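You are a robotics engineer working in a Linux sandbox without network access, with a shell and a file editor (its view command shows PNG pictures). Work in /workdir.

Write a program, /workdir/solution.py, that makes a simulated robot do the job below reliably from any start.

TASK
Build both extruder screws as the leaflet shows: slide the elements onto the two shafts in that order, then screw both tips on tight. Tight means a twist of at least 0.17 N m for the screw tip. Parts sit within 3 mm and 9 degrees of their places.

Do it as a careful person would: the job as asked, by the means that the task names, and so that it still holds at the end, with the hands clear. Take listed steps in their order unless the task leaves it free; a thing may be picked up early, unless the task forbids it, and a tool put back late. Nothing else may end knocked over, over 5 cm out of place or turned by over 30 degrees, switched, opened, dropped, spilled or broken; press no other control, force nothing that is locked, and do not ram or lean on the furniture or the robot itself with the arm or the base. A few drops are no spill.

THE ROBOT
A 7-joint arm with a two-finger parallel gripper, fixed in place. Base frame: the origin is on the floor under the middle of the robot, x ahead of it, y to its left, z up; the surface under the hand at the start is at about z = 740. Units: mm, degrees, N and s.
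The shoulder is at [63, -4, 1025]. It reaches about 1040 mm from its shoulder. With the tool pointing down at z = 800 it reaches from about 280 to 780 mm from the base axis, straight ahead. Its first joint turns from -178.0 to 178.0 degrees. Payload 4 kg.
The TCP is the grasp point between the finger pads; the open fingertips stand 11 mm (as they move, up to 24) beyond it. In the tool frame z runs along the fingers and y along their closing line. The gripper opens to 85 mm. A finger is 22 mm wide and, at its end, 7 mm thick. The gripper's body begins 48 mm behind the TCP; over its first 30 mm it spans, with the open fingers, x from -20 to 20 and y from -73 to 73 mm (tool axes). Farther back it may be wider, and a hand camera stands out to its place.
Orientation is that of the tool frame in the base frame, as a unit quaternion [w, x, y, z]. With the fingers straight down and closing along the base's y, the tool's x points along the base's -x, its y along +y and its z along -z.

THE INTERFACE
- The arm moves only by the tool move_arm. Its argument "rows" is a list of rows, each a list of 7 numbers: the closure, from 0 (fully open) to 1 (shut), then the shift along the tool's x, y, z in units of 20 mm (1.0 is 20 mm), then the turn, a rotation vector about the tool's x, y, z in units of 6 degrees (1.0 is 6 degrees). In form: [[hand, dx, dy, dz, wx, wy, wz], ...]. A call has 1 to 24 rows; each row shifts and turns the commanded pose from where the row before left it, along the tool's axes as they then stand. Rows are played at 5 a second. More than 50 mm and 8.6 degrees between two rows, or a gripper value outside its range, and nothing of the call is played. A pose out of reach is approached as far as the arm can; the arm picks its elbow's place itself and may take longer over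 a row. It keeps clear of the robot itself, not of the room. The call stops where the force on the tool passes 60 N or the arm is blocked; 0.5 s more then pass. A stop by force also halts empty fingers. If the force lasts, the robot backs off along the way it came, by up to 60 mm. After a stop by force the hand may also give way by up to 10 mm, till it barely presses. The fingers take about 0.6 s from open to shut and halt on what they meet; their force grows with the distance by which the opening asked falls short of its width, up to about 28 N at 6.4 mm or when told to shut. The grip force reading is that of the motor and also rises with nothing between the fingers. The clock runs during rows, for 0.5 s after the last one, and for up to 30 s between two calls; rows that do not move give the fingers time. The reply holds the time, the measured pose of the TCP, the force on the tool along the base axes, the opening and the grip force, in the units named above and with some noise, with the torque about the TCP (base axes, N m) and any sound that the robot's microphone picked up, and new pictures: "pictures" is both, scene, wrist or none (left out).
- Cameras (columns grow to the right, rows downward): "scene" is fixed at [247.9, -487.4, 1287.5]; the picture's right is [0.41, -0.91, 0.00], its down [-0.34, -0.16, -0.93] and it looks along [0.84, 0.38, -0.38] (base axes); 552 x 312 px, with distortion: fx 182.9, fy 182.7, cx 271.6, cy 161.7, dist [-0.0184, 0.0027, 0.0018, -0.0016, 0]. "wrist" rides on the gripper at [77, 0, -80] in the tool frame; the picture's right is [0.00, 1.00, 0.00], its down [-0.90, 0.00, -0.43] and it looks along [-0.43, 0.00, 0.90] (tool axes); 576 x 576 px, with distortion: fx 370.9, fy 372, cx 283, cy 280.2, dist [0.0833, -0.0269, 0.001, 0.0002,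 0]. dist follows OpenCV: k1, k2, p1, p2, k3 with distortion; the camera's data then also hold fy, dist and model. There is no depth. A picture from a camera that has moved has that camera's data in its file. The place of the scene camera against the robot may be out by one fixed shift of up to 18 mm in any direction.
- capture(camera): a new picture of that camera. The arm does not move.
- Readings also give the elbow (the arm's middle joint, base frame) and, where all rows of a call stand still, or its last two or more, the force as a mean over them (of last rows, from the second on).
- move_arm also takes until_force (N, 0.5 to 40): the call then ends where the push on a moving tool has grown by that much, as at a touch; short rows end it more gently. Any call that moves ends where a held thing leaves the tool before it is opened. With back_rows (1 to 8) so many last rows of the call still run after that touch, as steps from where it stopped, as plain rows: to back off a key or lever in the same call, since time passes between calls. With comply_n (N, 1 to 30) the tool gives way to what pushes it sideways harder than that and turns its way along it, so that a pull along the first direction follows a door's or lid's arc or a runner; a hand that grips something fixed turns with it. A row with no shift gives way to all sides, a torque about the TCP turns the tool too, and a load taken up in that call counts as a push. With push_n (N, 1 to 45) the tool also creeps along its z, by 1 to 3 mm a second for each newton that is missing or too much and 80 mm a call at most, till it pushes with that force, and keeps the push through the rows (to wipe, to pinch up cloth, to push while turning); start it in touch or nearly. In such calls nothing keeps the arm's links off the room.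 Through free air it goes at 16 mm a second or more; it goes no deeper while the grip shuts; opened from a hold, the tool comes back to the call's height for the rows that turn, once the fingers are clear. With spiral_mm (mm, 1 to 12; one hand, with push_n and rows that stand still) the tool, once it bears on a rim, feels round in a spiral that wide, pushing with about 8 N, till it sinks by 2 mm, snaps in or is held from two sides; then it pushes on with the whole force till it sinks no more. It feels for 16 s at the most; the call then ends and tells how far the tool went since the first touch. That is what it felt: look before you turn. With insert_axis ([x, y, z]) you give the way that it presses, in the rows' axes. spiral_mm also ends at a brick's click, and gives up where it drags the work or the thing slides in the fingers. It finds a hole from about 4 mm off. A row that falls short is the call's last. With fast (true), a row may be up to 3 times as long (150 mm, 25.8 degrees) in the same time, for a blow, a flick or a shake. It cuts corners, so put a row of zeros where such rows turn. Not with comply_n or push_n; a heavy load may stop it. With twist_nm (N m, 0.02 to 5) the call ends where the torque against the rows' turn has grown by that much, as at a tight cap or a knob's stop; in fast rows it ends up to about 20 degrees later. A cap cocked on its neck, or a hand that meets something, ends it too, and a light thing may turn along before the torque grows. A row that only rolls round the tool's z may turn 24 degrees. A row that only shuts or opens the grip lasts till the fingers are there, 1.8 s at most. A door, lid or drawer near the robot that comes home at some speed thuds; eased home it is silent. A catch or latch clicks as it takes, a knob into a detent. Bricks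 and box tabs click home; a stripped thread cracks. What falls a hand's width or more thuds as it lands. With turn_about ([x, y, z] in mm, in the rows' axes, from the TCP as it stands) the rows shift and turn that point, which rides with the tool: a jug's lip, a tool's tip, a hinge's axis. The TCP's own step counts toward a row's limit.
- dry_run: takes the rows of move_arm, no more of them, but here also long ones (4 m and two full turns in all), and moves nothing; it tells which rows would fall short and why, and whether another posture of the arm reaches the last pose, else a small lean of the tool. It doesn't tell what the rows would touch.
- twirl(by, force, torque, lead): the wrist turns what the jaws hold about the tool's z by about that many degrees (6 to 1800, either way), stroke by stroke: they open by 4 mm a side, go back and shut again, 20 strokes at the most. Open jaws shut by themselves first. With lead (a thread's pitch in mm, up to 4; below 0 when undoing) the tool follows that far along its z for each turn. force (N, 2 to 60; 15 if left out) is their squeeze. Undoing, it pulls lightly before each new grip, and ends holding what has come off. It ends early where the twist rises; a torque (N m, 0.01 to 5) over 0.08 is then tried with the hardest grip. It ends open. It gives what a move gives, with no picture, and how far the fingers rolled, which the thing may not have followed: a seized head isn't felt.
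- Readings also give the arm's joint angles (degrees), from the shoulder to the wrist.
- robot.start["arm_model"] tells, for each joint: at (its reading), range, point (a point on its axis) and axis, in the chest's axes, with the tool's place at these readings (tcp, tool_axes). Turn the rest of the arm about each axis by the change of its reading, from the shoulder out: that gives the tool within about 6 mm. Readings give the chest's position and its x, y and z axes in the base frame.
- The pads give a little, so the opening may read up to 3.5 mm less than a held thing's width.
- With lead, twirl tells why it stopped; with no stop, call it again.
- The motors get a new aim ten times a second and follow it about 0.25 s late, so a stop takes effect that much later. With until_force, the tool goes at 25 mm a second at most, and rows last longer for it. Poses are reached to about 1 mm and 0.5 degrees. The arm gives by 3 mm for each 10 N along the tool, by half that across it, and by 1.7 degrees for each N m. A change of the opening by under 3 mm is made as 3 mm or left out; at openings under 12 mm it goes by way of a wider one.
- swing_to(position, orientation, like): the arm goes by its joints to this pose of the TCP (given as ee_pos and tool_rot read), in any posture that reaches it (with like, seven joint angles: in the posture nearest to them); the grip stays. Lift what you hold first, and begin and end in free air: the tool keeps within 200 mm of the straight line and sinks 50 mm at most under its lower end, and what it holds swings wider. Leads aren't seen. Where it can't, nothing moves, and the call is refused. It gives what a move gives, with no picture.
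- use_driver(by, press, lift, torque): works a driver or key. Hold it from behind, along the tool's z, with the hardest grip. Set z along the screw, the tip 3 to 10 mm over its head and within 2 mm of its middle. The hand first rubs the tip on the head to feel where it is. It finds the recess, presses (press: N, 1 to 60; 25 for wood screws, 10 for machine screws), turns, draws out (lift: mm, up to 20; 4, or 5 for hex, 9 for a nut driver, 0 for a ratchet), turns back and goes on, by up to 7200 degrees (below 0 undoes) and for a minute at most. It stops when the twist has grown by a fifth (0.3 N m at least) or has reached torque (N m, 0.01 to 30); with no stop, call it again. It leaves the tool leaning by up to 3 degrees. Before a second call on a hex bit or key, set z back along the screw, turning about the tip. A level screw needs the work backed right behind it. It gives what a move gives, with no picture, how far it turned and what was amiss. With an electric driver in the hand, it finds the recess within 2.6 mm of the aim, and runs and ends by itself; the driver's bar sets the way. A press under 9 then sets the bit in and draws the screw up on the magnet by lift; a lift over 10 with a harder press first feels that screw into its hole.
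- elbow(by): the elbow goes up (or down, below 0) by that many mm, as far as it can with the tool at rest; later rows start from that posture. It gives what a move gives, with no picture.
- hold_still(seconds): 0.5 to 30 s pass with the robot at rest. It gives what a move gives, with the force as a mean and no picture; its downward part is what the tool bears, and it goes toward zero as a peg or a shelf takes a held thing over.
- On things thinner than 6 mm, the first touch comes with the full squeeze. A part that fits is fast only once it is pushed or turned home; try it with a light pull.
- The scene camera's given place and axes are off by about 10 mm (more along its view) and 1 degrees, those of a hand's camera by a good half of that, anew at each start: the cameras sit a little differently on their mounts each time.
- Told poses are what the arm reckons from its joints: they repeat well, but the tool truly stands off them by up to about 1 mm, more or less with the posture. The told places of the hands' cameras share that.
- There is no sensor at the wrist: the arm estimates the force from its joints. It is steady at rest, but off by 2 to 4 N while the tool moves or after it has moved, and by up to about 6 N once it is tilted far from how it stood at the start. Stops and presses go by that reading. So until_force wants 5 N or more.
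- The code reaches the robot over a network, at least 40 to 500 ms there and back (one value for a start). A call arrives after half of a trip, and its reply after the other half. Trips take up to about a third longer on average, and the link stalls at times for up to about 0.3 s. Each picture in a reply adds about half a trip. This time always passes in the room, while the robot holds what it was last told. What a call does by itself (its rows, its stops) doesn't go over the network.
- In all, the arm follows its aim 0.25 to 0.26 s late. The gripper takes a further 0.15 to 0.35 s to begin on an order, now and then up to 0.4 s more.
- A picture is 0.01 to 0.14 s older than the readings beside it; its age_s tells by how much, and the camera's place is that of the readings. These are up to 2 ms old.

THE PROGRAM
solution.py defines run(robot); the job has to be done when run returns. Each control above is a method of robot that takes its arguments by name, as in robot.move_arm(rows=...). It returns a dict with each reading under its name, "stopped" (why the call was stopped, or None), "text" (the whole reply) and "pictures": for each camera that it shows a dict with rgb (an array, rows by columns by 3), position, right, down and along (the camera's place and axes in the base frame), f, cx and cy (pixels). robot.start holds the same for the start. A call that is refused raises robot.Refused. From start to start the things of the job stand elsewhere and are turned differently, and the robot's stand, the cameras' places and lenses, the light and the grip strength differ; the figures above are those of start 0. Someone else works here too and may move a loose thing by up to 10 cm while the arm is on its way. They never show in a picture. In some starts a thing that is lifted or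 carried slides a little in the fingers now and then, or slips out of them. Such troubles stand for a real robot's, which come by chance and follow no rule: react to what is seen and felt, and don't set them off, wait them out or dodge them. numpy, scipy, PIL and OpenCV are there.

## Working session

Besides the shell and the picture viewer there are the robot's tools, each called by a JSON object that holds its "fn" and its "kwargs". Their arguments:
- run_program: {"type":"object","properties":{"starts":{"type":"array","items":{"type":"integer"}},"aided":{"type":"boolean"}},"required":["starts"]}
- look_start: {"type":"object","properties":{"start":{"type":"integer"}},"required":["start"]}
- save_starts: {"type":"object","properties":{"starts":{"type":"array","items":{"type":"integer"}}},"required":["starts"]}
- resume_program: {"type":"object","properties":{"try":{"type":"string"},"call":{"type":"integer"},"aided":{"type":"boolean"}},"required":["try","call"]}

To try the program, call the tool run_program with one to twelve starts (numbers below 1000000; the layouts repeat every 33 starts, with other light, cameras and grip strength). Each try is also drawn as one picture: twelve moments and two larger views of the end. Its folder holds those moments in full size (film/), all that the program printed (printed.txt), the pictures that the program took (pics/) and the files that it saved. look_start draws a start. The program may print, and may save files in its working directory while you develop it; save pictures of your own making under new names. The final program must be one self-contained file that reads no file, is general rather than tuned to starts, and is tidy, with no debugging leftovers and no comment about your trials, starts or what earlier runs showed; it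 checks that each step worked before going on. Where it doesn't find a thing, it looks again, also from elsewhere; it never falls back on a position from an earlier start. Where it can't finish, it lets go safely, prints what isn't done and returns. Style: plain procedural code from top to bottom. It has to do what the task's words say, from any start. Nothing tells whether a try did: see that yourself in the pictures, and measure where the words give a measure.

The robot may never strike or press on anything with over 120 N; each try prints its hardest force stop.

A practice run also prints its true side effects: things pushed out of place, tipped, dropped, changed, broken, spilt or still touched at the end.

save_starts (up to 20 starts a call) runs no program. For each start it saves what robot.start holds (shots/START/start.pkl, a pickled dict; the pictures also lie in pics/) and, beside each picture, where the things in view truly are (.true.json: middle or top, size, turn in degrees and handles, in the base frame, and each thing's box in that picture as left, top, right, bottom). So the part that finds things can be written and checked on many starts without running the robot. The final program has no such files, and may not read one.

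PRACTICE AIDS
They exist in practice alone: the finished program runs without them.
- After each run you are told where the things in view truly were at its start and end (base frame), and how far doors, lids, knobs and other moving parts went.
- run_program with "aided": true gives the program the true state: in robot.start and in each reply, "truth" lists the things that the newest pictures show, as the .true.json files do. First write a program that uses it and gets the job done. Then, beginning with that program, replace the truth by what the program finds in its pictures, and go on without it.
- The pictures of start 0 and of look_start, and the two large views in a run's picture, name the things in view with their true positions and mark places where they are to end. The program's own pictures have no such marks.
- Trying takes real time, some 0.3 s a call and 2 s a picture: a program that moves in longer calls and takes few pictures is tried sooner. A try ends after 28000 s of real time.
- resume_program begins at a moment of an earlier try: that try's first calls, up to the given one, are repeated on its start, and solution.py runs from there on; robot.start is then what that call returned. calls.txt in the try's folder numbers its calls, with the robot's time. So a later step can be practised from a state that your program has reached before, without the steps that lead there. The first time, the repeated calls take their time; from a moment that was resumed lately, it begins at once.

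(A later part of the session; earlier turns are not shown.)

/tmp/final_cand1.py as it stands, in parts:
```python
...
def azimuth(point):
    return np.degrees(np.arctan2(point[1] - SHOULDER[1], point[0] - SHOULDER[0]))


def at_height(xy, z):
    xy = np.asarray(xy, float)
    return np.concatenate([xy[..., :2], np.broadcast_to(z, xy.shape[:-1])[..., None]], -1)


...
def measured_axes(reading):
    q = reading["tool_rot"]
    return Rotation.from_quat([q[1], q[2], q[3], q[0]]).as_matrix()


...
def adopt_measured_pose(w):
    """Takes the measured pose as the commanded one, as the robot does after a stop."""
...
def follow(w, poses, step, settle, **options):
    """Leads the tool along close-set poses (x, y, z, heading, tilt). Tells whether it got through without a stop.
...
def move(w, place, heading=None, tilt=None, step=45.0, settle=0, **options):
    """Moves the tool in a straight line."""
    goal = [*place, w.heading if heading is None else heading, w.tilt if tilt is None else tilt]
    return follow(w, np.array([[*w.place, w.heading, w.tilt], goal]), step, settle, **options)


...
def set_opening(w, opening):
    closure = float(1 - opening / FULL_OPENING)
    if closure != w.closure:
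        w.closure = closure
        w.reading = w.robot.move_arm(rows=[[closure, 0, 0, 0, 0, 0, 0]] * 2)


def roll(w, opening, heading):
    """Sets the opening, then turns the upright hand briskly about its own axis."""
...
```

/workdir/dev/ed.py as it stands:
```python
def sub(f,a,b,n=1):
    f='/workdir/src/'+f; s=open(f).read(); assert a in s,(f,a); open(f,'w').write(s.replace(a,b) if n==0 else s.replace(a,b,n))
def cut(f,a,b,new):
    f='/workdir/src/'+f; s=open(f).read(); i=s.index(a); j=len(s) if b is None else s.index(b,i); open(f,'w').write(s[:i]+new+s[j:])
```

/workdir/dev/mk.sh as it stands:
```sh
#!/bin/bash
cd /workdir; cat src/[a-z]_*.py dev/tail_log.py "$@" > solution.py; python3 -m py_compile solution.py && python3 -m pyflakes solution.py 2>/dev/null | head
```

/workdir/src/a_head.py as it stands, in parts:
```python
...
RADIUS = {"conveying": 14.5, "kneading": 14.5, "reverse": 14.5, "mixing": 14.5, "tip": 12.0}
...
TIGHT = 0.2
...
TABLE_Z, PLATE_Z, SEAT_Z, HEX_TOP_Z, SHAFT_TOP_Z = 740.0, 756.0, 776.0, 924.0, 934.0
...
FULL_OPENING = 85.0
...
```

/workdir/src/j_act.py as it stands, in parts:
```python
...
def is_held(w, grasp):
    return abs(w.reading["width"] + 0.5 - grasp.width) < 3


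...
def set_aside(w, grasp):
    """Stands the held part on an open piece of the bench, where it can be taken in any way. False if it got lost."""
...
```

```bash
cd /workdir && cat src/j_act.py
```

```text
# ---------------------------------------------------------------- picking and placing

def is_held(w, grasp):
    return abs(w.reading["width"] + 0.5 - grasp.width) < 3


def tcp_for_foot(grasp, xy, foot_z, heading):
    return at_height(xy, foot_z) + grasp_offset(heading, grasp.tilt, grasp.back)


def held_foot(w, grasp):
    """Where the foot of the held part is."""
    return np.array(w.reading["ee_pos"]) - grasp_offset(w.heading, grasp.tilt, grasp.back)


def easiest(w, parts, tables):
    """The one of some parts that is easiest to take and the grasp for it, or None if none can be taken."""
    choices = [(part, choose_grasp(w, part, tables)) for part in parts if len(part.failed) < 6]
    return min([(part, grasp) for part, grasp in choices if grasp is not None], default=None,
               key=lambda choice: choice[1].cost + choice[0].doubt / 2 + 8 * len(choice[0].failed))


def choose_part(w, kind, tables, unsearched):
    """A part of that kind, or else one that hems such a part in, with its grasp. Searches while none is at hand."""
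    while True:
        wanted = [part for part in w.parts if part.kind == kind and len(part.failed) < 6]
        in_the_way = [other for other in w.parts if any(np.linalg.norm(other.xy - part.xy) < 65 for part in wanted)]
        best = easiest(w, wanted, tables) or easiest(w, in_the_way, tables)
        if best and (len(best[0].failed) < 2 or not unsearched):
            return best
        if not unsearched:
            raise Trouble(f"no {kind} part was found within reach")
        unsearched.sort(key=lambda look: np.linalg.norm(look[0] - w.place[:2]) + 30 * abs(look[1] - azimuth(look[0])))
        search(w, kind, *unsearched.pop(0))


def hover(w, grasp, xy):
    above = at_height(tcp_for_foot(grasp, xy, TABLE_Z, grasp.heading), TRAVEL_Z)
    return travel(w, above, grasp.heading, travel_tilt(grasp.tilt))


def come_near(w, grasp, xy):
    """Brings the hand to a little above the place of a grasp."""
    return hover(w, grasp, xy) and descend(w, tcp_for_foot(grasp, xy, grasp.foot_z + 45, grasp.heading), grasp.tilt)


def pick(w, part, grasp, tables):
    """Takes a part off the bench. Returns the grasp that holds it, or None if the part wasn't taken."""
    rise(w)
    set_opening(w, grasp.opening)
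    hover(w, grasp, part.xy)
    view = take_view(w)
    update_map(w, view)
    if part.kind != grasp.kind or all(p is not part for p in w.parts):
        return None
    measured = inspect_part(w, view, part)
    if not (measured or shows_again(w, view, part)):
        forget(w, part)
        return None
    part.askew = not measured or part.doubt > SURE or len(part.failed) > 2 or may_lean(w, part)
    grasp = choose_grasp(w, part, tables)
    if grasp is None:
        return None
    set_opening(w, grasp.opening)
    if not come_near(w, grasp, part.xy):
        return None
    if stands(part):
        seen = measure_part(w, take_view(w), part.kind, part.xy, TABLE_Z, 6)
        if seen is None:
            return None
        note_sighting(part, seen)
        grasp.turn, grasp.certainty = part.yaw - grasp.heading, part.certainty
    goal = [*tcp_for_foot(grasp, part.xy, grasp.foot_z, grasp.heading), grasp.heading, grasp.tilt]
    approach = np.array([[*w.place, w.heading, w.tilt], np.add(goal, [0, 0, 34, 0, 0]), goal])
    if not follow(w, approach, 5, 1, until_force=8):
        return None
    set_opening(w, 0)
    if not stands(part):
        grasp.width = max(w.reading["width"], 11.0)
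    if not is_held(w, grasp):
        set_opening(w, grasp.opening)
        return None
    forget(w, part)
    grasp.top = part.top @ w.axes
    rise(w)
    return grasp


def set_aside(w, grasp):
    """Stands the held part on an open piece of the bench, where it can be taken in any way. False if it got lost."""
    spots = np.array([SHOULDER[:2] + out * direction(azimuth(w.stand) + angle)
                      for out in range(400, 581, 20) for angle in range(-40, 41, 2)])
    others = np.array([part.xy for part in w.parts] + [SHOULDER[:2]])
    free = np.linalg.norm(spots[:, None] - others, axis=-1).min(1)
    off_stand = np.linalg.norm(spots[:, None] - from_frame(w.stand, SHAFTS), axis=-1).min(1)
    score = np.minimum(free, 90) + np.minimum(off_stand, 170) - np.linalg.norm(spots - w.place[:2], axis=1) / 20
    while np.isfinite(score.max()):
        part = new_part(grasp.kind, spots[np.argmax(score)])
        score[np.linalg.norm(spots - part.xy, axis=1) < 40] = -np.inf
        options = clear_grasps(w, part, all_round(part.xy), grasp.release_tilt, grasp.back, grasp.width)
        release = min(options, key=lambda option: option.cost, default=None)
        arrived = release and come_near(w, release, part.xy) and is_held(w, grasp)
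        if arrived and lower(w, release, part.xy, TABLE_Z - 1, 3) < TABLE_Z + 12:
            set_opening(w, release.opening)
            part.top = w.axes @ grasp.top
            w.parts.append(part)
            return True
        if not is_held(w, grasp):
            return False
    raise Trouble("no free place was found to set a part down")


def measure_in_hand(w, grasp):
    """Corrects the grasp by where the held part is seen to be. Tells whether it is upright there."""
    foot, view = held_foot(w, grasp), take_view(w)
    seen = measure_part(w, view, grasp.kind, foot[:2], foot[2], 3.6)
    if seen is None:
        return False
    if is_upside_down(w, view, grasp.kind, seen, foot[2] + HEIGHT[grasp.kind]):
        grasp.top = -w.axes[2]
        return False
    part = SimpleNamespace(yaw=grasp.turn + w.heading, certainty=grasp.certainty)
    note_sighting(part, seen)
    grasp.back += (part.xy - foot[:2]) @ direction(w.heading)
    grasp.turn, grasp.certainty = part.yaw - w.heading, part.certainty
    return True


# ---------------------------------------------------------------- the elements

def lower(w, grasp, xy, foot_z, step):
    """Lowers the held part until its foot is at that height or something bears it. Returns the height reached."""
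    goal = tcp_for_foot(grasp, xy, foot_z, w.heading)
    path = [w.place, at_height(goal, max(w.place[2] - 2, goal[2])), goal]
    follow(w, np.array([[*place, w.heading, w.tilt] for place in path]), step, 0, until_force=8)
    return held_foot(w, grasp)[2]


def go_over_shaft(w, grasp, shaft, heading):
    return travel(w, at_height(tcp_for_foot(grasp, w.shafts[shaft], 0, heading), TRAVEL_Z), heading, grasp.tilt)


def is_over_shaft(w, grasp, shaft, within=25):
    return np.linalg.norm(held_foot(w, grasp)[:2] - w.shafts[shaft]) < within


def find_shaft_end(w, grasp, shaft, heading):
    """Feels round for the place where the held element sinks over the shaft's end. Tells whether it did."""
    for offset in [(0, 0), (2.5, 0), (-2.5, 0), (0, 2.5), (0, -2.5), (5, 0), (-5, 0)]:
        xy = from_frame(np.array([*w.shafts[shaft], heading]), offset)
        above = tcp_for_foot(grasp, xy, SHAFT_TOP_Z + 7, heading)
        if not (is_held(w, grasp) and move(w, above, heading, step=20, settle=1)):
            return False
        if lower(w, grasp, xy, HEX_TOP_Z - 16, 2) < SHAFT_TOP_Z - 3.5:
            return True
        move(w, w.place + [0, 0, 7])
    return False


def slide_down(w, grasp, shaft, heading, depth):
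    """Works the held element from the shaft's end onto the hexagon and down it, and lets go if it went on."""
    seat = w.stack_top[shaft]
    for twist in (0, 8, -8, 16, -16, 24, -24):
        foot = held_foot(w, grasp)
        if foot[2] < HEX_TOP_Z - 9 or not is_held(w, grasp):
            break
        move(w, tcp_for_foot(grasp, foot, foot[2] + 1, heading + twist), heading + twist)
        lower(w, grasp, foot[:2], HEX_TOP_Z - 22, 2)
    foot = held_foot(w, grasp)
    if foot[2] > HEX_TOP_Z - 9 or not (is_over_shaft(w, grasp, shaft, 8) and is_held(w, grasp)):
        return
    lower(w, grasp, foot[:2], max(depth, seat + 6), 5)
    felt = held_foot(w, grasp)[:2]
    if depth <= seat:
        lower(w, grasp, foot[:2], seat - 8, 2)
    if is_over_shaft(w, grasp, shaft, 8):
        w.shafts[shaft] = (w.shafts[shaft] + felt) / 2
        set_opening(w, grasp.opening)


def grip_on_shaft(w, grasp, shaft, heading, foot_z):
    """Takes hold again of a part that hangs on a shaft. Tells whether it is held."""
    rise(w)
    set_opening(w, grasp.opening)
    go_over_shaft(w, grasp, shaft, heading)
    lower(w, grasp, w.shafts[shaft], foot_z, 5)
    set_opening(w, 0)
    if not is_held(w, grasp):
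        set_opening(w, grasp.opening)
    return is_held(w, grasp)


def thread_element(w, grasp, shaft, table):
    """Slides the held element down a shaft and looks whether it has landed. Tells whether it is in place."""
    _, heading, depth = threading_plan(w, table, grasp.kind, grasp.turn)
    go_over_shaft(w, grasp, shaft, heading)
    if find_shaft_end(w, grasp, shaft, heading):
        slide_down(w, grasp, shaft, heading, depth)
    for _ in range(3):
        if is_held(w, grasp) or not is_over_shaft(w, grasp, shaft):
            return False
        view = look_at_shafts(w)
        foot_z = new_foot_on_shaft(w, w.shafts_view, view, shaft)
        if foot_z is None or foot_z == w.stack_top[shaft]:
            w.shafts_view = view
            return foot_z is not None
        if grip_on_shaft(w, grasp, shaft, heading, max(foot_z, depth)):
            slide_down(w, grasp, shaft, heading, depth)
    raise Trouble(f"a {grasp.kind} element hangs on shaft {shaft + 1}")


# ---------------------------------------------------------------- the tips

def holds_against_pull(w):
    """Whether the gripped tip stays put under a light pull."""
    start, before = w.place, w.robot.hold_still(seconds=0.5)["ft_force"][2]
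    move(w, start + [0, 0, 6], step=3)
    pull = before - w.reading["ft_force"][2]
    move(w, start, step=3)
    return pull > 4


def regrip_tip(w, grasp, shaft, heading, raised=0.5):
    """Lets go of the tip, turns the hand back to that heading and centres it, raised that far above the tip's seat."""
    roll(w, grasp.opening, heading)
    if np.linalg.norm(w.place - w.reading["ee_pos"]) > 2.5:
        adopt_measured_pose(w)
    move(w, at_height(w.shafts[shaft], HEX_TOP_Z + raised) + grasp_offset(heading, 0.0), heading, 0.0)


def start_thread(w, grasp, shaft):
    """Sets the held tip on the shaft's end and turns it till the thread takes. Tells whether it sits on the shaft."""
    xy, ahead = w.shafts[shaft], azimuth(w.shafts[shaft])
    go_over_shaft(w, grasp, shaft, ahead + 80)
    if is_held(w, grasp) and move(w, tcp_for_foot(grasp, xy, SHAFT_TOP_Z + 7, w.heading), step=20, settle=1):
        if lower(w, grasp, xy, HEX_TOP_Z - 4, 2) > SHAFT_TOP_Z - 3.5 and is_held(w, grasp):
            w.reading = w.robot.move_arm(rows=[[w.closure, 0, 0, 0, 0, 0, 0]] * 2, push_n=8, spiral_mm=4)
            adopt_measured_pose(w)
            lower(w, grasp, held_foot(w, grasp), HEX_TOP_Z - 4, 2)
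    if not is_held(w, grasp):
        if not (is_over_shaft(w, grasp, shaft) and grip_on_shaft(w, grasp, shaft, ahead + 80, HEX_TOP_Z + 4)):
            return False
    for _ in range(4):
        move(w, w.place - [0, 0, 2.5], ahead - 80, 0.0)
        if not is_held(w, grasp) or held_foot(w, grasp)[2] > SHAFT_TOP_Z - 1:
            return False
        if holds_against_pull(w):
            break
        regrip_tip(w, grasp, shaft, ahead + 80, raised=4)
        set_opening(w, 0)
    return True


def turn_tip(w, grasp, shaft):
    """Turns a tip down its thread, stroke by stroke, and tightens it. Tells whether the twist showed it tight."""
    ahead = azimuth(w.shafts[shaft])
    for _ in range(8):
        regrip_tip(w, grasp, shaft, ahead + 120)
        roll(w, 0, ahead - 120)
        if not is_held(w, grasp):
            return False
    for limit in [{}] + [{"twist_nm": TIGHT}] * 8:
        regrip_tip(w, grasp, shaft, ahead + 50)
        set_opening(w, 0)
        move(w, w.place, ahead - 50, **limit)
        if "torque grew" in (w.reading["stopped"] or ""):
            return True
    return False


def feel_top(w, grasp, shaft):
    """Lets go, and feels with shut fingers for the height of a shaft's top."""
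    set_opening(w, grasp.opening)
    rise(w)
    set_opening(w, 0)
    move(w, at_height(w.shafts[shaft], SHAFT_TOP_Z + fingertip_z(0) + 5), step=2, until_force=8)
    top = w.reading["ee_pos"][2] - fingertip_z(0)
    rise(w)
    return top


def screw_tip(w, grasp, shaft):
    """Screws the held tip onto a shaft until it is tight and sits on the elements. Tells whether it went on."""
    if not start_thread(w, grasp, shaft):
        # A tip that left the fingers over the shaft may have stayed on it.
        rise(w)
        if is_held(w, grasp) or not is_over_shaft(w, grasp, shaft):
            return False
    for _ in range(3):
        tight = turn_tip(w, grasp, shaft)
        proud = feel_top(w, grasp, shaft) - HEX_TOP_Z - HEIGHT["tip"]
        if proud < -8:
            return False
        if tight and proud < 2:
            return True
    w.doubts.append(f"the tip of shaft {shaft + 1} was not felt to be tight and home")
    return True
```

{"fn": "resume_program", "kwargs": {"try": "041_start130", "call": 324, "aided": true}}

```text
start 130: the program ran to its end; ended at 736 s after 59 calls; force stops 0; side effects: none; picture: runs/059_start130/film.png
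truly, at the start (base frame, mm): conveying element middle [417.0, 168.0, 753.0], turned 162.0 degrees; kneading block middle [499.0, 250.0, 750.0], turned -108.0 degrees; reverse element middle [596.0, 233.0, 747.0], turned -132.0 degrees; conveying element middle [749.0, 75.0, 753.0], turned -25.0 degrees; mixing element middle [676.0, 19.0, 748.0], turned -68.0 degrees; kneading block middle [727.0, 152.0, 750.0], turned -70.0 degrees; conveying element middle [704.0, 242.0, 753.0], turned -52.0 degrees; conveying element middle [398.0, 5.0, 753.0], turned 149.0 degrees; kneading block middle [383.0, -62.0, 750.0], turned 79.0 degrees; reverse element middle [723.0, -120.0, 747.0], turned 82.0 degrees; conveying element middle [479.0, 146.0, 753.0], turned -174.0 degrees; mixing element middle [716.0, -210.0, 748.0], turned 27.0 degrees; kneading block middle [438.0, -181.0, 750.0], turned -32.0 degrees; conveying element middle [580.0, -156.0, 753.0], turned 64.0 degrees; screw tip middle [694.0, 356.0, 754.0], turned -56.0 degrees; screw tip middle [671.0, -73.0, 754.0], turned -1.0 degrees
truly, at the end (base frame, mm): conveying element middle [590.0, 95.0, 911.0], turned -96.0 degrees; kneading block middle [590.0, 95.0, 888.0], turned -95.0 degrees; reverse element middle [590.0, 95.0, 829.0], turned -93.0 degrees; conveying element middle [590.0, 95.0, 789.0], turned -91.0 degrees; mixing element middle [590.0, 5.0, 870.0], turned -90.0 degrees; kneading block middle [590.0, 95.0, 812.0], turned -92.0 degrees; conveying element middle [590.0, 5.0, 789.0], turned -89.0 degrees; conveying element middle [590.0, 6.0, 911.0], turned -90.0 degrees; kneading block middle [590.0, 5.0, 888.0], turned 90.0 degrees; reverse element middle [590.0, 5.0, 829.0], turned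 90.0 degrees; conveying element middle [590.0, 5.0, 849.0], turned -90.0 degrees; mixing element middle [590.0, 95.0, 870.0], turned -34.0 degrees; kneading block middle [590.0, 5.0, 812.0], turned 91.0 degrees; conveying element middle [590.0, 95.0, 849.0], turned 87.0 degrees; screw tip middle [590.0, 95.0, 938.0], turned 90.0 degrees; leaflet middle [894.0, -42.0, 873.0], turned -89.0 degrees
plain 96(-93) [-1.9 -0.1 -0.6] F [-0.6  0.8 -1.6] w 24.2 
cone 962 push 14 96(-93) [  0.3  -0.  -15.8] F [ -4.7  -0.8 -25.6] w 15.2 
  turn 95(-93) [  2.3   0.3 -14.6] F [  1.5   3.1 -24.7] w 16.4 
cone 962 push 22 95(-93) [ -0.3   0.2 -15.1] F [ -6.9  -5.4 -40.1] w 16.0 
  turn 95(-93) [ 2.7  0.3 -9.9] F [  1.6   1.  -30.6] w 21.8 
cone 963 push 22 95(-93) [  0.1   0.1 -15.4] F [ -6.7  -6.  -41. ] w 15.6 
  turn 94(-94) [  2.4   0.2 -10.4] F [  2.8   3.  -31.6] w 21.4 
cone 962 push 26 94(-94) [ -0.1   0.1 -14.6] F [ -8.7  -7.3 -48. ] w 16.4 
  turn 94(-94) [ 3.   0.5 -9.5] F [  1.7  -0.2 -37.2] w 22.2 
L20 T0 94(-94) [-3.3 31.4 13.1] F [ -2.2 -33.6   0.6] w 85.4 
L20 T12 93(-94) [-3.  31.5 13. ] F [-15.2 -38.7  -0.4] w 85.4 
L20 T16 93(-95) [-2.8 31.8 12.9] F [-15.5 -38.6   0.2] w 85.4 
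L20 T19 93(-95) [-2.6 31.8 12.8] F [-16.2 -37.4   0.4] w 85.4 
L20 T21 92(-95) [-2.4 31.8 12.8] F [-16.9 -37.4   1. ] w 85.4 
L20 T23 92(-95) [-1.9 31.7 13. ] F [-17.4 -35.4   1.4] w 85.4 
L20 T25 92(-95) [-0.6 31.5 13.1] F [-17.8 -35.6   2.6] w 85.4 
L20 T27 92(-96) [ 0.2 31.7 13. ] F [-17.  -34.7   2.9] w 85.4 
L20 T29 91(-96) [ 2.1 31.5 13.1] F [-18.5 -34.7   3.6] w 85.4 
L24 T0 91(-96) [-2.6 31.7 12.7] F [ -5.1 -35.9  -0.5] w 85.4 
L24 T12 91(-96) [-2.2 31.7 12.6] F [-16.1 -40.6   0.7] w 85.4 
L24 T16 91(-96) [-1.9 31.9 12.7] F [-16.9 -39.8   0.6] w 85.4 
L24 T19 91(-96) [-1.8 31.9 12.7] F [-16.9 -39.3   0.9] w 85.4 
L24 T21 90(-96) [-1.7 31.8 12.7] F [-17.  -39.1   0.7] w 85.4 
L24 T23 90(-96) [-1.6 31.8 12.7] F [-17.  -39.3   1.3] w 85.4 
L24 T25 90(-96) [-1.4 31.9 12.7] F [-16.9 -39.5   1.6] w 85.4 
L24 T27 90(-96) [-1.3 31.8 12.5] F [-17.3 -39.2   1.6] w 85.4 
L24 T29 90(-96) [-1.2 31.8 12.6] F [-17.4 -39.6   1.6] w 85.4
```

```bash
cd /workdir && cat src/a_head.py src/d_move.py src/k_main.py
```

```text
"""Builds the two extruder screws: threads the elements onto the shafts, then screws the tips on."""
from types import SimpleNamespace

import cv2
import numpy as np
from scipy.ndimage import gaussian_filter1d, maximum_filter1d
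from scipy.optimize import least_squares
from scipy.spatial.transform import Rotation

# The job, as the leaflet shows it: every step is done on both shafts.
ORDER = ["conveying", "kneading", "reverse", "conveying", "mixing", "kneading", "conveying"]
HEIGHT = {"conveying": 26.0, "kneading": 20.0, "reverse": 14.0, "mixing": 16.0, "tip": 28.0}
RADIUS = {"conveying": 14.5, "kneading": 14.5, "reverse": 14.5, "mixing": 14.5, "tip": 12.0}
BORE, BORE_MOUTH = 6.3, 7.2
LEAST_BORE_SCORE = {"conveying": 0.21, "kneading": 0.1, "reverse": 0.18, "mixing": 0.18}
FLIGHT_ANGLE = 22.0
TOP_LOBES = {"kneading": -45.0}
TIGHT = 0.2

# The stand. Its own axes run away from the robot and along the plate to the left.
TABLE_Z, PLATE_Z, SEAT_Z, HEX_TOP_Z, SHAFT_TOP_Z = 740.0, 756.0, 776.0, 924.0, 934.0
PLATE_HALF = np.array([45.0, 95.0])
PLATE_SCREWS = np.array([[-33.0, -83.0], [-33.0, 83.0], [33.0, -83.0], [33.0, 83.0]])
SHAFTS = np.array([[0.0, 45.0], [0.0, -45.0]])
LEAFLET_HALF = 210.0

# The loose parts. One whose sighting has more doubt than SURE is taken to an open place before it is used.
PART_MIDDLE_Z, SAME_PLACE, SURE = 753.0, 20.0, 4.5

# The robot.
SHOULDER = np.array([60.0, 0.0, 1025.0])
UPPER_ARM, FOREARM, WRIST_TO_TCP = 420.8, 314.4, 309.5
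FULL_OPENING = 85.0
TRAVEL_Z, LEAN_Z = 992.0, 900.0
TILTS = {35.0: 0.0, 28.0: 0.6, 43.0: 0.6, 21.0: 2.0, 52.0: 2.0, 12.0: 2.0, 0.0: 0.0, -10.0: 2.0, -20.0: 2.0, -32.0: 2.0}
DETOUR, IMPOSSIBLE = 14.0, 100.0


class Trouble(Exception):
    """A step that could not be done."""


# ---------------------------------------------------------------- moving

def adopt_measured_pose(w):
    """Takes the measured pose as the commanded one, as the robot does after a stop."""
    w.place, w.axes = np.array(w.reading["ee_pos"], float), measured_axes(w.reading)
    heading = np.degrees(np.arctan2(w.axes[0, 1], -w.axes[1, 1]))
    rough = w.reading["joint angles"][6] + azimuth(w.place)
    w.heading = rough + wrap(heading - rough)
    w.tilt = np.degrees(np.arctan2(w.axes[2, 0], -w.axes[2, 2]))


def follow(w, poses, step, settle, **options):
    """Leads the tool along close-set poses (x, y, z, heading, tilt). Tells whether it got through without a stop.

    A free move that ends with rows at rest leaves the measured pose as the start of the next one.
    """
    change = np.diff(poses, axis=0)
    effort = np.maximum(np.linalg.norm(change[:, :3], axis=1) / step, np.linalg.norm(change[:, 3:], axis=1) / 7.5)
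    effort = np.r_[0, np.cumsum(effort + 1e-9)]
    rows, place, axes = [], w.place, w.axes
    for mark in np.linspace(0, effort[-1], int(np.ceil(effort[-1])) + 1)[1:]:
        pose = np.array([np.interp(mark, effort, column) for column in poses.T])
        spin = Rotation.from_matrix(axes.T @ tool_axes(*pose[3:])).as_rotvec(degrees=True)
        rows.append([w.closure, *(axes.T @ (pose[:3] - place) / 20).tolist(), *(spin / 6).tolist()])
        place, axes = pose[:3], tool_axes(*pose[3:])
    rows += [[w.closure, 0, 0, 0, 0, 0, 0]] * settle
    for first in range(0, len(rows), 24):
        w.reading = w.robot.move_arm(rows=rows[first:first + 24], **options)
        if w.reading["stopped"] or "out of reach" in w.reading["text"]:
            adopt_measured_pose(w)
            return False
    w.place, w.axes, (w.heading, w.tilt) = place, axes, poses[-1, 3:]
    if settle and not options:
        w.place, w.axes = np.array(w.reading["ee_pos"], float), measured_axes(w.reading)
    return True


def move(w, place, heading=None, tilt=None, step=45.0, settle=0, **options):
    """Moves the tool in a straight line."""
    goal = [*place, w.heading if heading is None else heading, w.tilt if tilt is None else tilt]
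    return follow(w, np.array([[*w.place, w.heading, w.tilt], goal]), step, settle, **options)


def travel_tilt(tilt):
    return float(np.clip(tilt, 0, 35))


def rise(w):
    """Goes straight up to the travelling height, easing a steep tilt of the hand once it is above the shafts."""
    if w.place[2] < TRAVEL_Z - 3:
        stages = [(w.place[2], w.tilt), (max(w.place[2], LEAN_Z), w.tilt), (TRAVEL_Z, travel_tilt(w.tilt))]
        follow(w, np.array([[*w.place[:2], z, w.heading, tilt] for z, tilt in stages]), 45.0, 0)


def descend(w, place, tilt):
    """Comes down from the travelling height to a place in free air."""
    stages = [[*w.place, w.heading, w.tilt], [*place[:2], LEAN_Z, w.heading, tilt], [*place, w.heading, tilt]]
    return follow(w, np.array(stages), 45.0, 2)


def travel(w, place, heading, tilt):
    """Goes round the robot, above everything on the bench, with the wrist neither too near nor too far."""
    rise(w)
    if abs(w.reading["joint angles"][4]) > 110:
        move(w, at_height(w.place, TRAVEL_Z + 80))
        swing(w, at_height(SHOULDER[:2] + 480 * direction(azimuth(w.place)), TRAVEL_Z + 80), azimuth(w.place), 0.0)
    if abs(w.reading["joint angles"][2]) > 55:
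        w.reading = w.robot.elbow(by=300)
    ends = [[np.linalg.norm(p[:2] - SHOULDER[:2]), azimuth(p), p[2], h, t]
            for p, h, t in ((w.place, w.heading, w.tilt), (place, heading, tilt))]
    out, around, z, headings, tilts = np.linspace(*ends, 60).T
    along, aside = WRIST_TO_TCP * np.sin(np.radians(tilts)) * direction(headings - around).T
    wrist = np.hypot(out - along, aside)
    wrist = np.clip(wrist, min(330, wrist[0], wrist[-1]), max(650, wrist[0], wrist[-1]))
    xy = SHOULDER[:2] + direction(around) * (along + np.sqrt(np.maximum(wrist ** 2 - aside ** 2, 0)))[:, None]
    return follow(w, np.column_stack([xy, z, headings, tilts]), 45.0, 1)


def set_opening(w, opening):
    closure = float(1 - opening / FULL_OPENING)
    if closure != w.closure:
        w.closure = closure
        w.reading = w.robot.move_arm(rows=[[closure, 0, 0, 0, 0, 0, 0]] * 2)


def roll(w, opening, heading):
    """Sets the opening, then turns the upright hand briskly about its own axis."""
    w.closure = float(1 - opening / FULL_OPENING)
    count = max(1, int(np.ceil(abs(heading - w.heading) / 22)))
    rows = [[w.closure, 0, 0, 0, 0, 0, float(w.heading - heading) / count / 6]] * count
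    w.reading = w.robot.move_arm(rows=[[w.closure, 0, 0, 0, 0, 0, 0]] * 2 + rows)
    w.heading, w.axes = heading, tool_axes(heading, 0.0)
    if w.reading["stopped"]:
        adopt_measured_pose(w)


def swing(w, place, heading, tilt):
    """Goes by the joints to a pose in free air, ending with the elbow up."""
    q = Rotation.from_matrix(tool_axes(heading, tilt)).as_quat()
    toward = azimuth(place - WRIST_TO_TCP * tool_axes(heading, tilt)[:, 2])
    try:
        w.reading = w.robot.swing_to(position=place.tolist(), orientation=np.roll(q, 1).tolist(),
                                     like=[float(toward), 15, 0, 80, 0, 85 - float(tilt), float(heading - toward)])
    except w.robot.Refused:
        return
    adopt_measured_pose(w)


def tcp_for_camera(w, camera_place, heading, tilt):
    return camera_place - tool_axes(heading, tilt) @ w.camera_in_tool


def look_from_above(w, target, heading=None, height=420.0, by_joints=False):
    """A view with a point of the bench in the middle of the part that the fingers leave free."""
    out = np.linalg.norm(target[:2] - SHOULDER[:2])
    camera = SHOULDER[:2] + direction(azimuth(target)) * np.clip(out, 470, 620)
    heading = azimuth(target) if heading is None else heading
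    tilt = 9.5 + np.degrees(np.arctan2((target[:2] - camera) @ direction(heading), height))
    place = tcp_for_camera(w, at_height(camera, TABLE_Z + height), heading, tilt)
    if by_joints:
        swing(w, place, heading, tilt)
    travel(w, place, heading, tilt)
    return take_view(w)


def look_along(w, target, heading, tilt, above_axis):
    """A view with the target that many degrees above the camera's axis."""
    slant = np.radians(tilt - 25.5 + above_axis)
    place = tcp_for_camera(w, target, heading, tilt)
    place += np.r_[-np.tan(slant) * direction(heading), 1.0] * (TRAVEL_Z - place[2])
    travel(w, place, heading, tilt)
    return take_view(w)


# ---------------------------------------------------------------- the job

def fit_part(w, kind, shaft):
    """Gets one part of that kind onto a shaft."""
    tables = {} if kind == "tip" else {tilt: threading_table(w, shaft, tilt) for tilt in TILTS if 20 < tilt <= 35}
    unsearched = search_places(w)
    for _ in range(30):
        part, plan = choose_part(w, kind, tables, unsearched)
        grasp = pick(w, part, plan, tables)
        if grasp is None:
            part.failed.append(plan)
            continue
        if grasp.kind == kind and grasp.direct and is_held(w, grasp) and measure_in_hand(w, grasp):
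            if screw_tip(w, grasp, shaft) if kind == "tip" else thread_element(w, grasp, shaft, tables[grasp.tilt]):
                w.stack_top[shaft] += HEIGHT[kind]
                return
        if not (is_held(w, grasp) and set_aside(w, grasp)):
            search(w, kind, w.place, None)
        unsearched = search_places(w)
    raise Trouble(f"the {kind} part would not go onto its shaft")


def stand_clear(w):
    """Sets down whatever the hand still holds, and lifts the hand."""
    if w.closure == 1 and w.reading["width"] > 5:
        move(w, at_height(w.place, TABLE_Z + 20), step=5, until_force=8)
        set_opening(w, w.reading["width"] + 13)
    rise(w)
    move(w, w.place + [0, 0, 60], settle=1)


def run(robot):
    """Surveys the bench, then fits the parts one by one. w holds what is known of the robot and the work."""
    first_view = make_view(robot.start["pictures"]["wrist"], robot.start)
    w = SimpleNamespace(robot=robot, reading=robot.start, closure=0.0, mount=np.zeros(6), stand=None, leaflet=None,
                        camera_in_tool=(first_view.place - first_view.tcp) @ first_view.tool,
                        shafts=None, shafts_view=None, stack_top=[SEAT_Z, SEAT_Z], parts=[], doubts=[])
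    adopt_measured_pose(w)
    steps = [(kind, shaft) for kind in ORDER + ["tip"] for shaft in (0, 1)]
    try:
        survey(w, first_view)
        w.shafts_view = look_at_shafts(w)
        while steps:
            fit_part(w, *steps[0])
            steps.pop(0)
    except (Trouble, robot.Refused) as trouble:
        print(f"Stopped: {trouble}.")
    stand_clear(w)
    undone = [f"{kind} on shaft {shaft + 1}" for kind, shaft in steps] + w.doubts
    print("Not done: " + "; ".join(undone) if undone else "Both screws are built and their tips are tight.")
```

```bash
cd /workdir && cat > dev/e_tw4.py <<'EOF'
def _run(robot):
    w = SimpleNamespace(robot=robot, reading=robot.start, closure=1-37/85)
    adopt_measured_pose(w); w.reading=robot.hold_still(seconds=.5)
    tip=lambda: min([t for t in robot.truth if t['name']=='screw tip'],key=lambda t:np.linalg.norm(np.array(t['centre'])-w.place))
    top=lambda: min([t for t in robot.truth if t['name']=='conveying element'],key=lambda t:np.linalg.norm(np.array(t['centre'])-w.place))
    xy=np.array([590.,95.3]); az=azimuth(xy); P=at_height(xy,950.5)
    def back(h=60): roll(w,37,az+h); move(w,P,az+h,0.)
    def show(s): r=w.reading; d=(np.array(r['ee_pos'])-P)@w.axes; print(s,'%d(%d)'%(tip()['yaw'],top()['yaw']),np.round(d,1),'F',np.round(np.array(r['ft_force'])@measured_axes(r),1),'w',r['width'],'t %.0f'%r['time'],(r['stopped'] or '')[:40]); return d
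    for i in range(3): back(); roll(w,0,az-60)
    show('plain')
    for dh,L,T in ((90,20,12),(90,24,16),(90,28,20),(65,24,12),(115,24,12),(65,28,16),(115,28,16)):
        set_opening(w,85); move(w,P-[0,0,11],az+dh,0.,settle=2); X,Y=w.axes[:,0],w.axes[:,1]; Q=P-[0,0,11]+30.5*Y-4*X
        move(w,Q-3*Y,step=10); show('free')
        follow(w,np.array([[*p,w.heading,0.] for p in (Q-3*Y,Q+4*Y,Q+L*Y+T*X)]),4,0); show('dh%d L%d T%d'%(dh,L,T))
        w.reading=robot.hold_still(seconds=3); show('  held')
        move(w,Q-3*Y+4*X,step=8,settle=2); show('  back')
EOF
dev/mk.sh dev/e_tw4.py; cat dev/tail_log.py
```

```text
import pickle,sys,time
LOG=[]; T0=time.time()
KIND={'conveying element':'conveying','kneading block':'kneading','reverse element':'reverse','mixing element':'mixing','screw tip':'tip'}
def _tag(skip=('g','follow','move','take_view','<module>','run','_run','_tag','wrapped')):
    f=sys._getframe(1); tag=[]
    while f and len(tag)<3:
        if f.f_code.co_name not in skip: tag.append(f.f_code.co_name)
        f=f.f_back
    return tag
class Spy:
    def __init__(s,robot): s.r=robot; s.start=robot.start; s.Refused=robot.Refused; s.truth=robot.start.get('truth'); s.n=0
    def __getattr__(s,name):
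        f=getattr(s.r,name)
        def g(**kw):
            r=f(**kw); s.n+=1
            if r.get('truth') is not None: s.truth=r['truth']
            if name!='capture':
                ex=[l for l in r['text'].split('\n') if l.split(':')[0] not in ('time','ee_pos','tool_rot','ft_force','ft_torque','width','gripper_force','joint angles','elbow','chest position','chest axes',"joints allow a turn about the tool's z of",'mean force')]
                R=measured_axes(r)
                TR.write('%d %s %s t%s r%.1f %s h%.0f t%.0f F%s Tz%s w%s g%s j%s %s %s %s\n'%(s.n,'' if name=='move_arm' else name,'<'.join(_tag()[:2]),r.get('time'),time.time()-T0,r.get('ee_pos'),np.degrees(np.arctan2(R[0,1],-R[1,1])),np.degrees(np.arctan2(R[2,0],-R[2,2])),r.get('ft_force'),r.get('ft_torque')[2],r.get('width'),r.get('gripper_force'),np.round(r.get('joint angles',[0])).astype(int).tolist(),{k:v for k,v in kw.items() if k not in('rows','position','orientation','like')} or '',r.get('stopped') or '',(ex or '') if name!='elbow' else ''))
                if {'screw_tip','start_thread'}&set(_tag()) and s.truth: TR.write('      tip %s\n'%[(t['yaw'],t['centre'][2]) for t in s.truth if t['name']=='screw tip' and np.linalg.norm(np.array(t['centre'])-r['ee_pos'])<45])
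                pass; TR.flush()
            return r
        return g
_take_view=take_view
def take_view(w):
    v=_take_view(w); d=dict(vars(v)); d['rgb']=None
    d.update(tag=_tag(),truth=w.robot.truth,n=w.robot.n,mount=np.array(w.mount),stand=w.stand,leaflet=w.leaflet,stack_top=list(w.stack_top),joints=w.reading['joint angles'],heading=w.heading,tilt=w.tilt,calls=[])
    near=[(KIND[t['name']],t['centre'],t['yaw'],t['tilt']) for t in w.robot.truth or [] if t['name'] in KIND and np.linalg.norm(np.array(t['centre'])-v.tcp)<45]
    TR.write('%d VIEW %d %s %s\n'%(w.robot.n,len(LOG),'<'.join(d['tag'][:2]),near or ''))
    LOG.append(d); v.index=len(LOG)-1; v.truth=w.robot.truth; return v
def spy_on(name,show=lambda a,r:''):
    f=globals()[name]
    def wrapped(*a,**k):
        r=f(*a,**k); TR.write('   # %s %s\n'%(name,show(a,r))); return r
    globals()[name]=wrapped
def _g(o): return o and 'h%.0f t%.0f->%.0f back%.1f cost%.1f direct%d'%(o.heading,o.tilt,o.release_tilt,o.back,o.cost,o.direct)
spy_on('choose_part',lambda a,r:'%s %s doubt%.1f %s'%(a[1],np.round(r[0].xy),r[0].doubt,_g(r[1])))
spy_on('pick',lambda a,r:_g(r))
spy_on('survey',lambda a,r:'%s %s %s'%(np.round(a[0].stand,1),np.round(a[0].mount,2),sorted(p.kind[0] for p in a[0].parts)))
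spy_on('fit_part',lambda a,r:'%s %s DONE'%a[1:])
_run=run
def run(robot):
    global TR
    TR=open('trace.txt','w'); t0=time.time()
    try: _run(Spy(robot))
    finally:
        TR.write('cpu %.0f real %.0f\n'%(time.process_time(),time.time()-t0)); TR.close(); pickle.dump(LOG,open('log.pkl','wb'))
_measure_part=measure_part
def measure_part(w,view,kind,xy,foot_z,reach):
    r=_measure_part(w,view,kind,xy,foot_z,reach)
    LOG[view.index]['calls'].append((kind,np.array(xy),foot_z,reach))
    T=[t for t in view.truth or [] if t['name'] in KIND and np.linalg.norm(t['centre'][:2]-xy)<18 and abs(t['foot_top_z'][0]-foot_z)<20]
    TR.write('   # measure %s %s z%.1f -> %s  TRUE %s\n'%(kind,np.round(xy,1),foot_z,r and '%s yaw%.1f c%.2f s%.2f'%(np.round(r.xy,1),r.yaw,r.certainty,r.bore),[(KIND[t['name']],t['centre'],t['yaw'],t['tilt']) for t in T]))
    return r
spy_on('new_foot_on_shaft',lambda a,r:'%s seat%.0f'%(r,a[0].stack_top[a[3]]))
spy_on('measure_lying',lambda a,r:'%s'%(r,))
spy_on('start_thread',lambda a,r:r)
spy_on('slide_down',lambda a,r:'%s seat%.0f foot%s shafts%s'%(r,a[0].stack_top[a[2]],np.round(held_foot(a[0],a[1]),1),np.round(a[0].shafts[a[2]],1)))
spy_on('is_upside_down',lambda a,r:r)
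spy_on('spot_strays',lambda a,r:np.round(r).tolist())
spy_on('inspect_part',lambda a,r:'ok%d axis%s TRUE %s'%(r,a[2].axis,[(KIND[t['name']],t['centre'],t['tilt']) for t in a[1].truth or [] if t['name'] in KIND and np.linalg.norm(t['centre'][:2]-a[2].xy)<25 and t['centre'][2]<790]))
spy_on('shows_again',lambda a,r:'%s %s'%(r,np.round(a[2].xy)))
spy_on('feel_top',lambda a,r:'%.1f'%r)
spy_on('turn_tip',lambda a,r:r)
```

{"fn": "resume_program", "kwargs": {"try": "041_start130", "call": 324, "aided": true}}

```text
start 130: the program ran to its end; ended at 745 s after 46 calls; force stops 0; side effects: none; picture: runs/060_start130/film.png
truly, at the start (base frame, mm): conveying element middle [417.0, 168.0, 753.0], turned 162.0 degrees; kneading block middle [499.0, 250.0, 750.0], turned -108.0 degrees; reverse element middle [596.0, 233.0, 747.0], turned -132.0 degrees; conveying element middle [749.0, 75.0, 753.0], turned -25.0 degrees; mixing element middle [676.0, 19.0, 748.0], turned -68.0 degrees; kneading block middle [727.0, 152.0, 750.0], turned -70.0 degrees; conveying element middle [704.0, 242.0, 753.0], turned -52.0 degrees; conveying element middle [398.0, 5.0, 753.0], turned 149.0 degrees; kneading block middle [383.0, -62.0, 750.0], turned 79.0 degrees; reverse element middle [723.0, -120.0, 747.0], turned 82.0 degrees; conveying element middle [479.0, 146.0, 753.0], turned -174.0 degrees; mixing element middle [716.0, -210.0, 748.0], turned 27.0 degrees; kneading block middle [438.0, -181.0, 750.0], turned -32.0 degrees; conveying element middle [580.0, -156.0, 753.0], turned 64.0 degrees; screw tip middle [694.0, 356.0, 754.0], turned -56.0 degrees; screw tip middle [671.0, -73.0, 754.0], turned -1.0 degrees
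truly, at the end (base frame, mm): conveying element middle [590.0, 95.0, 911.0], turned -96.0 degrees; kneading block middle [590.0, 95.0, 888.0], turned -95.0 degrees; reverse element middle [590.0, 95.0, 829.0], turned -93.0 degrees; conveying element middle [590.0, 95.0, 789.0], turned -91.0 degrees; mixing element middle [590.0, 5.0, 870.0], turned -90.0 degrees; kneading block middle [590.0, 95.0, 812.0], turned -92.0 degrees; conveying element middle [590.0, 5.0, 789.0], turned -89.0 degrees; conveying element middle [590.0, 6.0, 911.0], turned -90.0 degrees; kneading block middle [590.0, 5.0, 888.0], turned 90.0 degrees; reverse element middle [590.0, 5.0, 829.0], turned 90.0 degrees; conveying element middle [590.0, 5.0, 849.0], turned -90.0 degrees; mixing element middle [590.0, 95.0, 870.0], turned -33.0 degrees; kneading block middle [590.0, 5.0, 812.0], turned 91.0 degrees; conveying element middle [590.0, 95.0, 849.0], turned 87.0 degrees; screw tip middle [590.0, 95.0, 938.0], turned 90.0 degrees; leaflet middle [894.0, -42.0, 873.0], turned -89.0 degrees
plain 96(-93) [-1.9 -0.1 -0.6] F [-0.6  0.8 -1.6] w 24.2 t 662 
free 96(-93) [-4.8 27.  11.9] F [ 0.5 -0.5  1.4] w 85.0 t 671 
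dh90 L20 T12 96(-93) [-3.1 31.6 13.2] F [-15.2 -33.2  -0.4] w 85.4 t 672 
  held 94(-94) [-2.8 31.6 13.1] F [-14.7 -33.2  -0.6] w 85.4 t 676 
  back 94(-94) [-0.4 27.3 11.2] F [-2.3  0.3  1.1] w 85.0 t 678 
free 94(-94) [-4.1 28.1 11.8] F [-1.1  1.2  0.6] w 85.0 t 681 
dh90 L24 T16 94(-94) [-1.1 31.5 14.2] F [-18.  -32.5   0.9] w 85.4 t 683 
  held 93(-95) [-0.7 31.7 14.2] F [-17.6 -31.9   0.9] w 85.4 t 687 
  back 92(-95) [ 0.7 27.7 11.3] F [-0.9 -0.3  0.4] w 85.0 t 688 
free 92(-95) [-3.7 27.  11.1] F [ 0.  -1.4  2. ] w 85.0 t 691 
dh90 L28 T20 92(-95) [ 4.5 31.5 14.2] F [-20.3 -33.3   1.1] w 85.4 t 694 
  held 91(-96) [ 4.8 31.6 14.2] F [-19.9 -33.8   1.5] w 85.4 t 697 
  back 91(-96) [ 0.6 27.7 11. ] F [-1.8 -1.4 -0.3] w 85.0 t 699 
free 91(-96) [-4.2 27.7 10.8] F [-0.6  0.5  2.9] w 85.0 t 702 
dh65 L24 T12 91(-96) [-0.3 31.8 14.2] F [-16.3 -26.6   1. ] w 85.4 t 705 
  held 91(-96) [-0.2 31.8 14.2] F [-16.4 -26.5   0.6] w 85.4 t 708 
  back 91(-96) [ 0.2 27.7 11. ] F [0.2 1.8 1.7] w 85.0 t 710 
free 91(-96) [-4.1 27.3 11.5] F [-1.1 -0.2  1. ] w 85.0 t 714 
dh115 L24 T12 91(-96) [-4.9 31.4 13. ] F [ -9.1 -40.5  -2.7] w 85.4 t 716 
  held 91(-96) [-4.9 31.4 13. ] F [ -9.  -40.3  -3.1] w 85.4 t 719 
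  back 91(-96) [ 0.4 27.4 11.4] F [-1.   1.   2.6] w 85.0 t 721 
free 91(-96) [-4.8 27.  11.4] F [-0.6  0.3  1.1] w 85.0 t 725 
dh65 L28 T16 91(-96) [ 2.4 31.8 14. ] F [-13.5 -29.    4. ] w 85.4 t 727 
  held 90(-96) [ 2.5 31.9 14. ] F [-13.4 -29.2   4. ] w 85.4 t 731 
  back 90(-96) [-0.7 27.2 11.1] F [ 0.2  1.4 -0.6] w 85.0 t 733 
free 90(-96) [-4.  27.2 11.1] F [-0.3  0.  -0.2] w 85.0 t 736 
dh115 L28 T16 90(-96) [-3.9 31.5 13.7] F [ -8.5 -41.5  -0.8] w 85.4 t 739 
  held 90(-96) [-3.8 31.6 13.7] F [ -8.6 -41.    0. ] w 85.4 t 742 
  back 90(-96) [-0.  27.  11.1] F [-0.2 -0.1  1.3] w 85.0 t 744
```

```bash
cd /workdir && cp -r src /tmp/src_bak5 && cat > dev/e1.py <<'EOF'
from ed import *
sub('a_head.py','TIGHT = 0.2\n','TIGHT = 0.2\n')
sub('a_head.py','FULL_OPENING = 85.0\n','FULL_OPENING, FIRM_GRIP = 85.0, 28.0\n')
sub('j_act.py','''def turn_tip(w, grasp, shaft):''','''def lever_tip(w, shaft):
    """Twists a tip harder than a weak grip can: one open finger bears on its side and is drawn along it.

    Returns the greatest twist, which is the drag on the finger times the tip's radius.
    """
    middle, twists = at_height(w.shafts[shaft], HEX_TOP_Z + 17), []
    set_opening(w, FULL_OPENING)
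    move(w, middle, azimuth(middle) + 90, 0.0)
    along, across = w.axes[:, 0], w.axes[:, 1]
    beside = middle + (FULL_OPENING / 2 - RADIUS["tip"] - 3) * across - 4 * along
    stroke = [beside, beside + 7 * across, beside + 29 * across + 18 * along]
    move(w, beside, step=10, settle=2)
    for _ in range(4):
        free = w.reading["ft_force"]
        follow(w, np.array([[*place, w.heading, 0.0] for place in [w.place, *stroke]]), 4, 0)
        w.reading = w.robot.hold_still(seconds=4)
        twists.append(np.subtract(free, w.reading["ft_force"]) @ along * RADIUS["tip"] / 1000)
        move(w, beside, step=8, settle=2)
    move(w, middle, settle=1)
    return max(twists)


def turn_tip(w, grasp, shaft):''')
sub('j_act.py','''        if "torque grew" in (w.reading["stopped"] or ""):
            return True
''','''        if "torque grew" in (w.reading["stopped"] or ""):
            return w.reading["gripper_force"] >= FIRM_GRIP or lever_tip(w, shaft) >= TIGHT
''')
sub('k_main.py','''        if not (is_held(w, grasp) and set_aside(w, grasp)):
''','''        if not (is_held(w, grasp) and set_aside(w, grasp)):
            print(f"A {grasp.kind} part has left the fingers; looking for it.")
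''')
EOF
cd dev && python3 e1.py && cd .. && sed -i "s/^spy_on('turn_tip',lambda a,r:r)/spy_on('turn_tip',lambda a,r:r)\nspy_on('lever_tip',lambda a,r:'%.3f'%r)/" dev/tail_log.py && sed -i "s/if {'screw_tip','start_thread'}&set(_tag())/if {'screw_tip','start_thread','lever_tip','turn_tip'}\&set(_tag())/" dev/tail_log.py && dev/mk.sh && grep -n "lever_tip" solution.py
```

```text
1339:def lever_tip(w, shaft):
1374:            return w.reading["gripper_force"] >= FIRM_GRIP or lever_tip(w, shaft) >= TIGHT
1480:                if {'screw_tip','start_thread','lever_tip','turn_tip'}&set(_tag()) and s.truth: TR.write('      tip %s\n'%[(t['yaw'],t['centre'][2]) for t in s.truth if t['name']=='screw tip' and np.linalg.norm(np.array(t['centre'])-r['ee_pos'])<45])
1525:spy_on('lever_tip',lambda a,r:'%.3f'%r)
```

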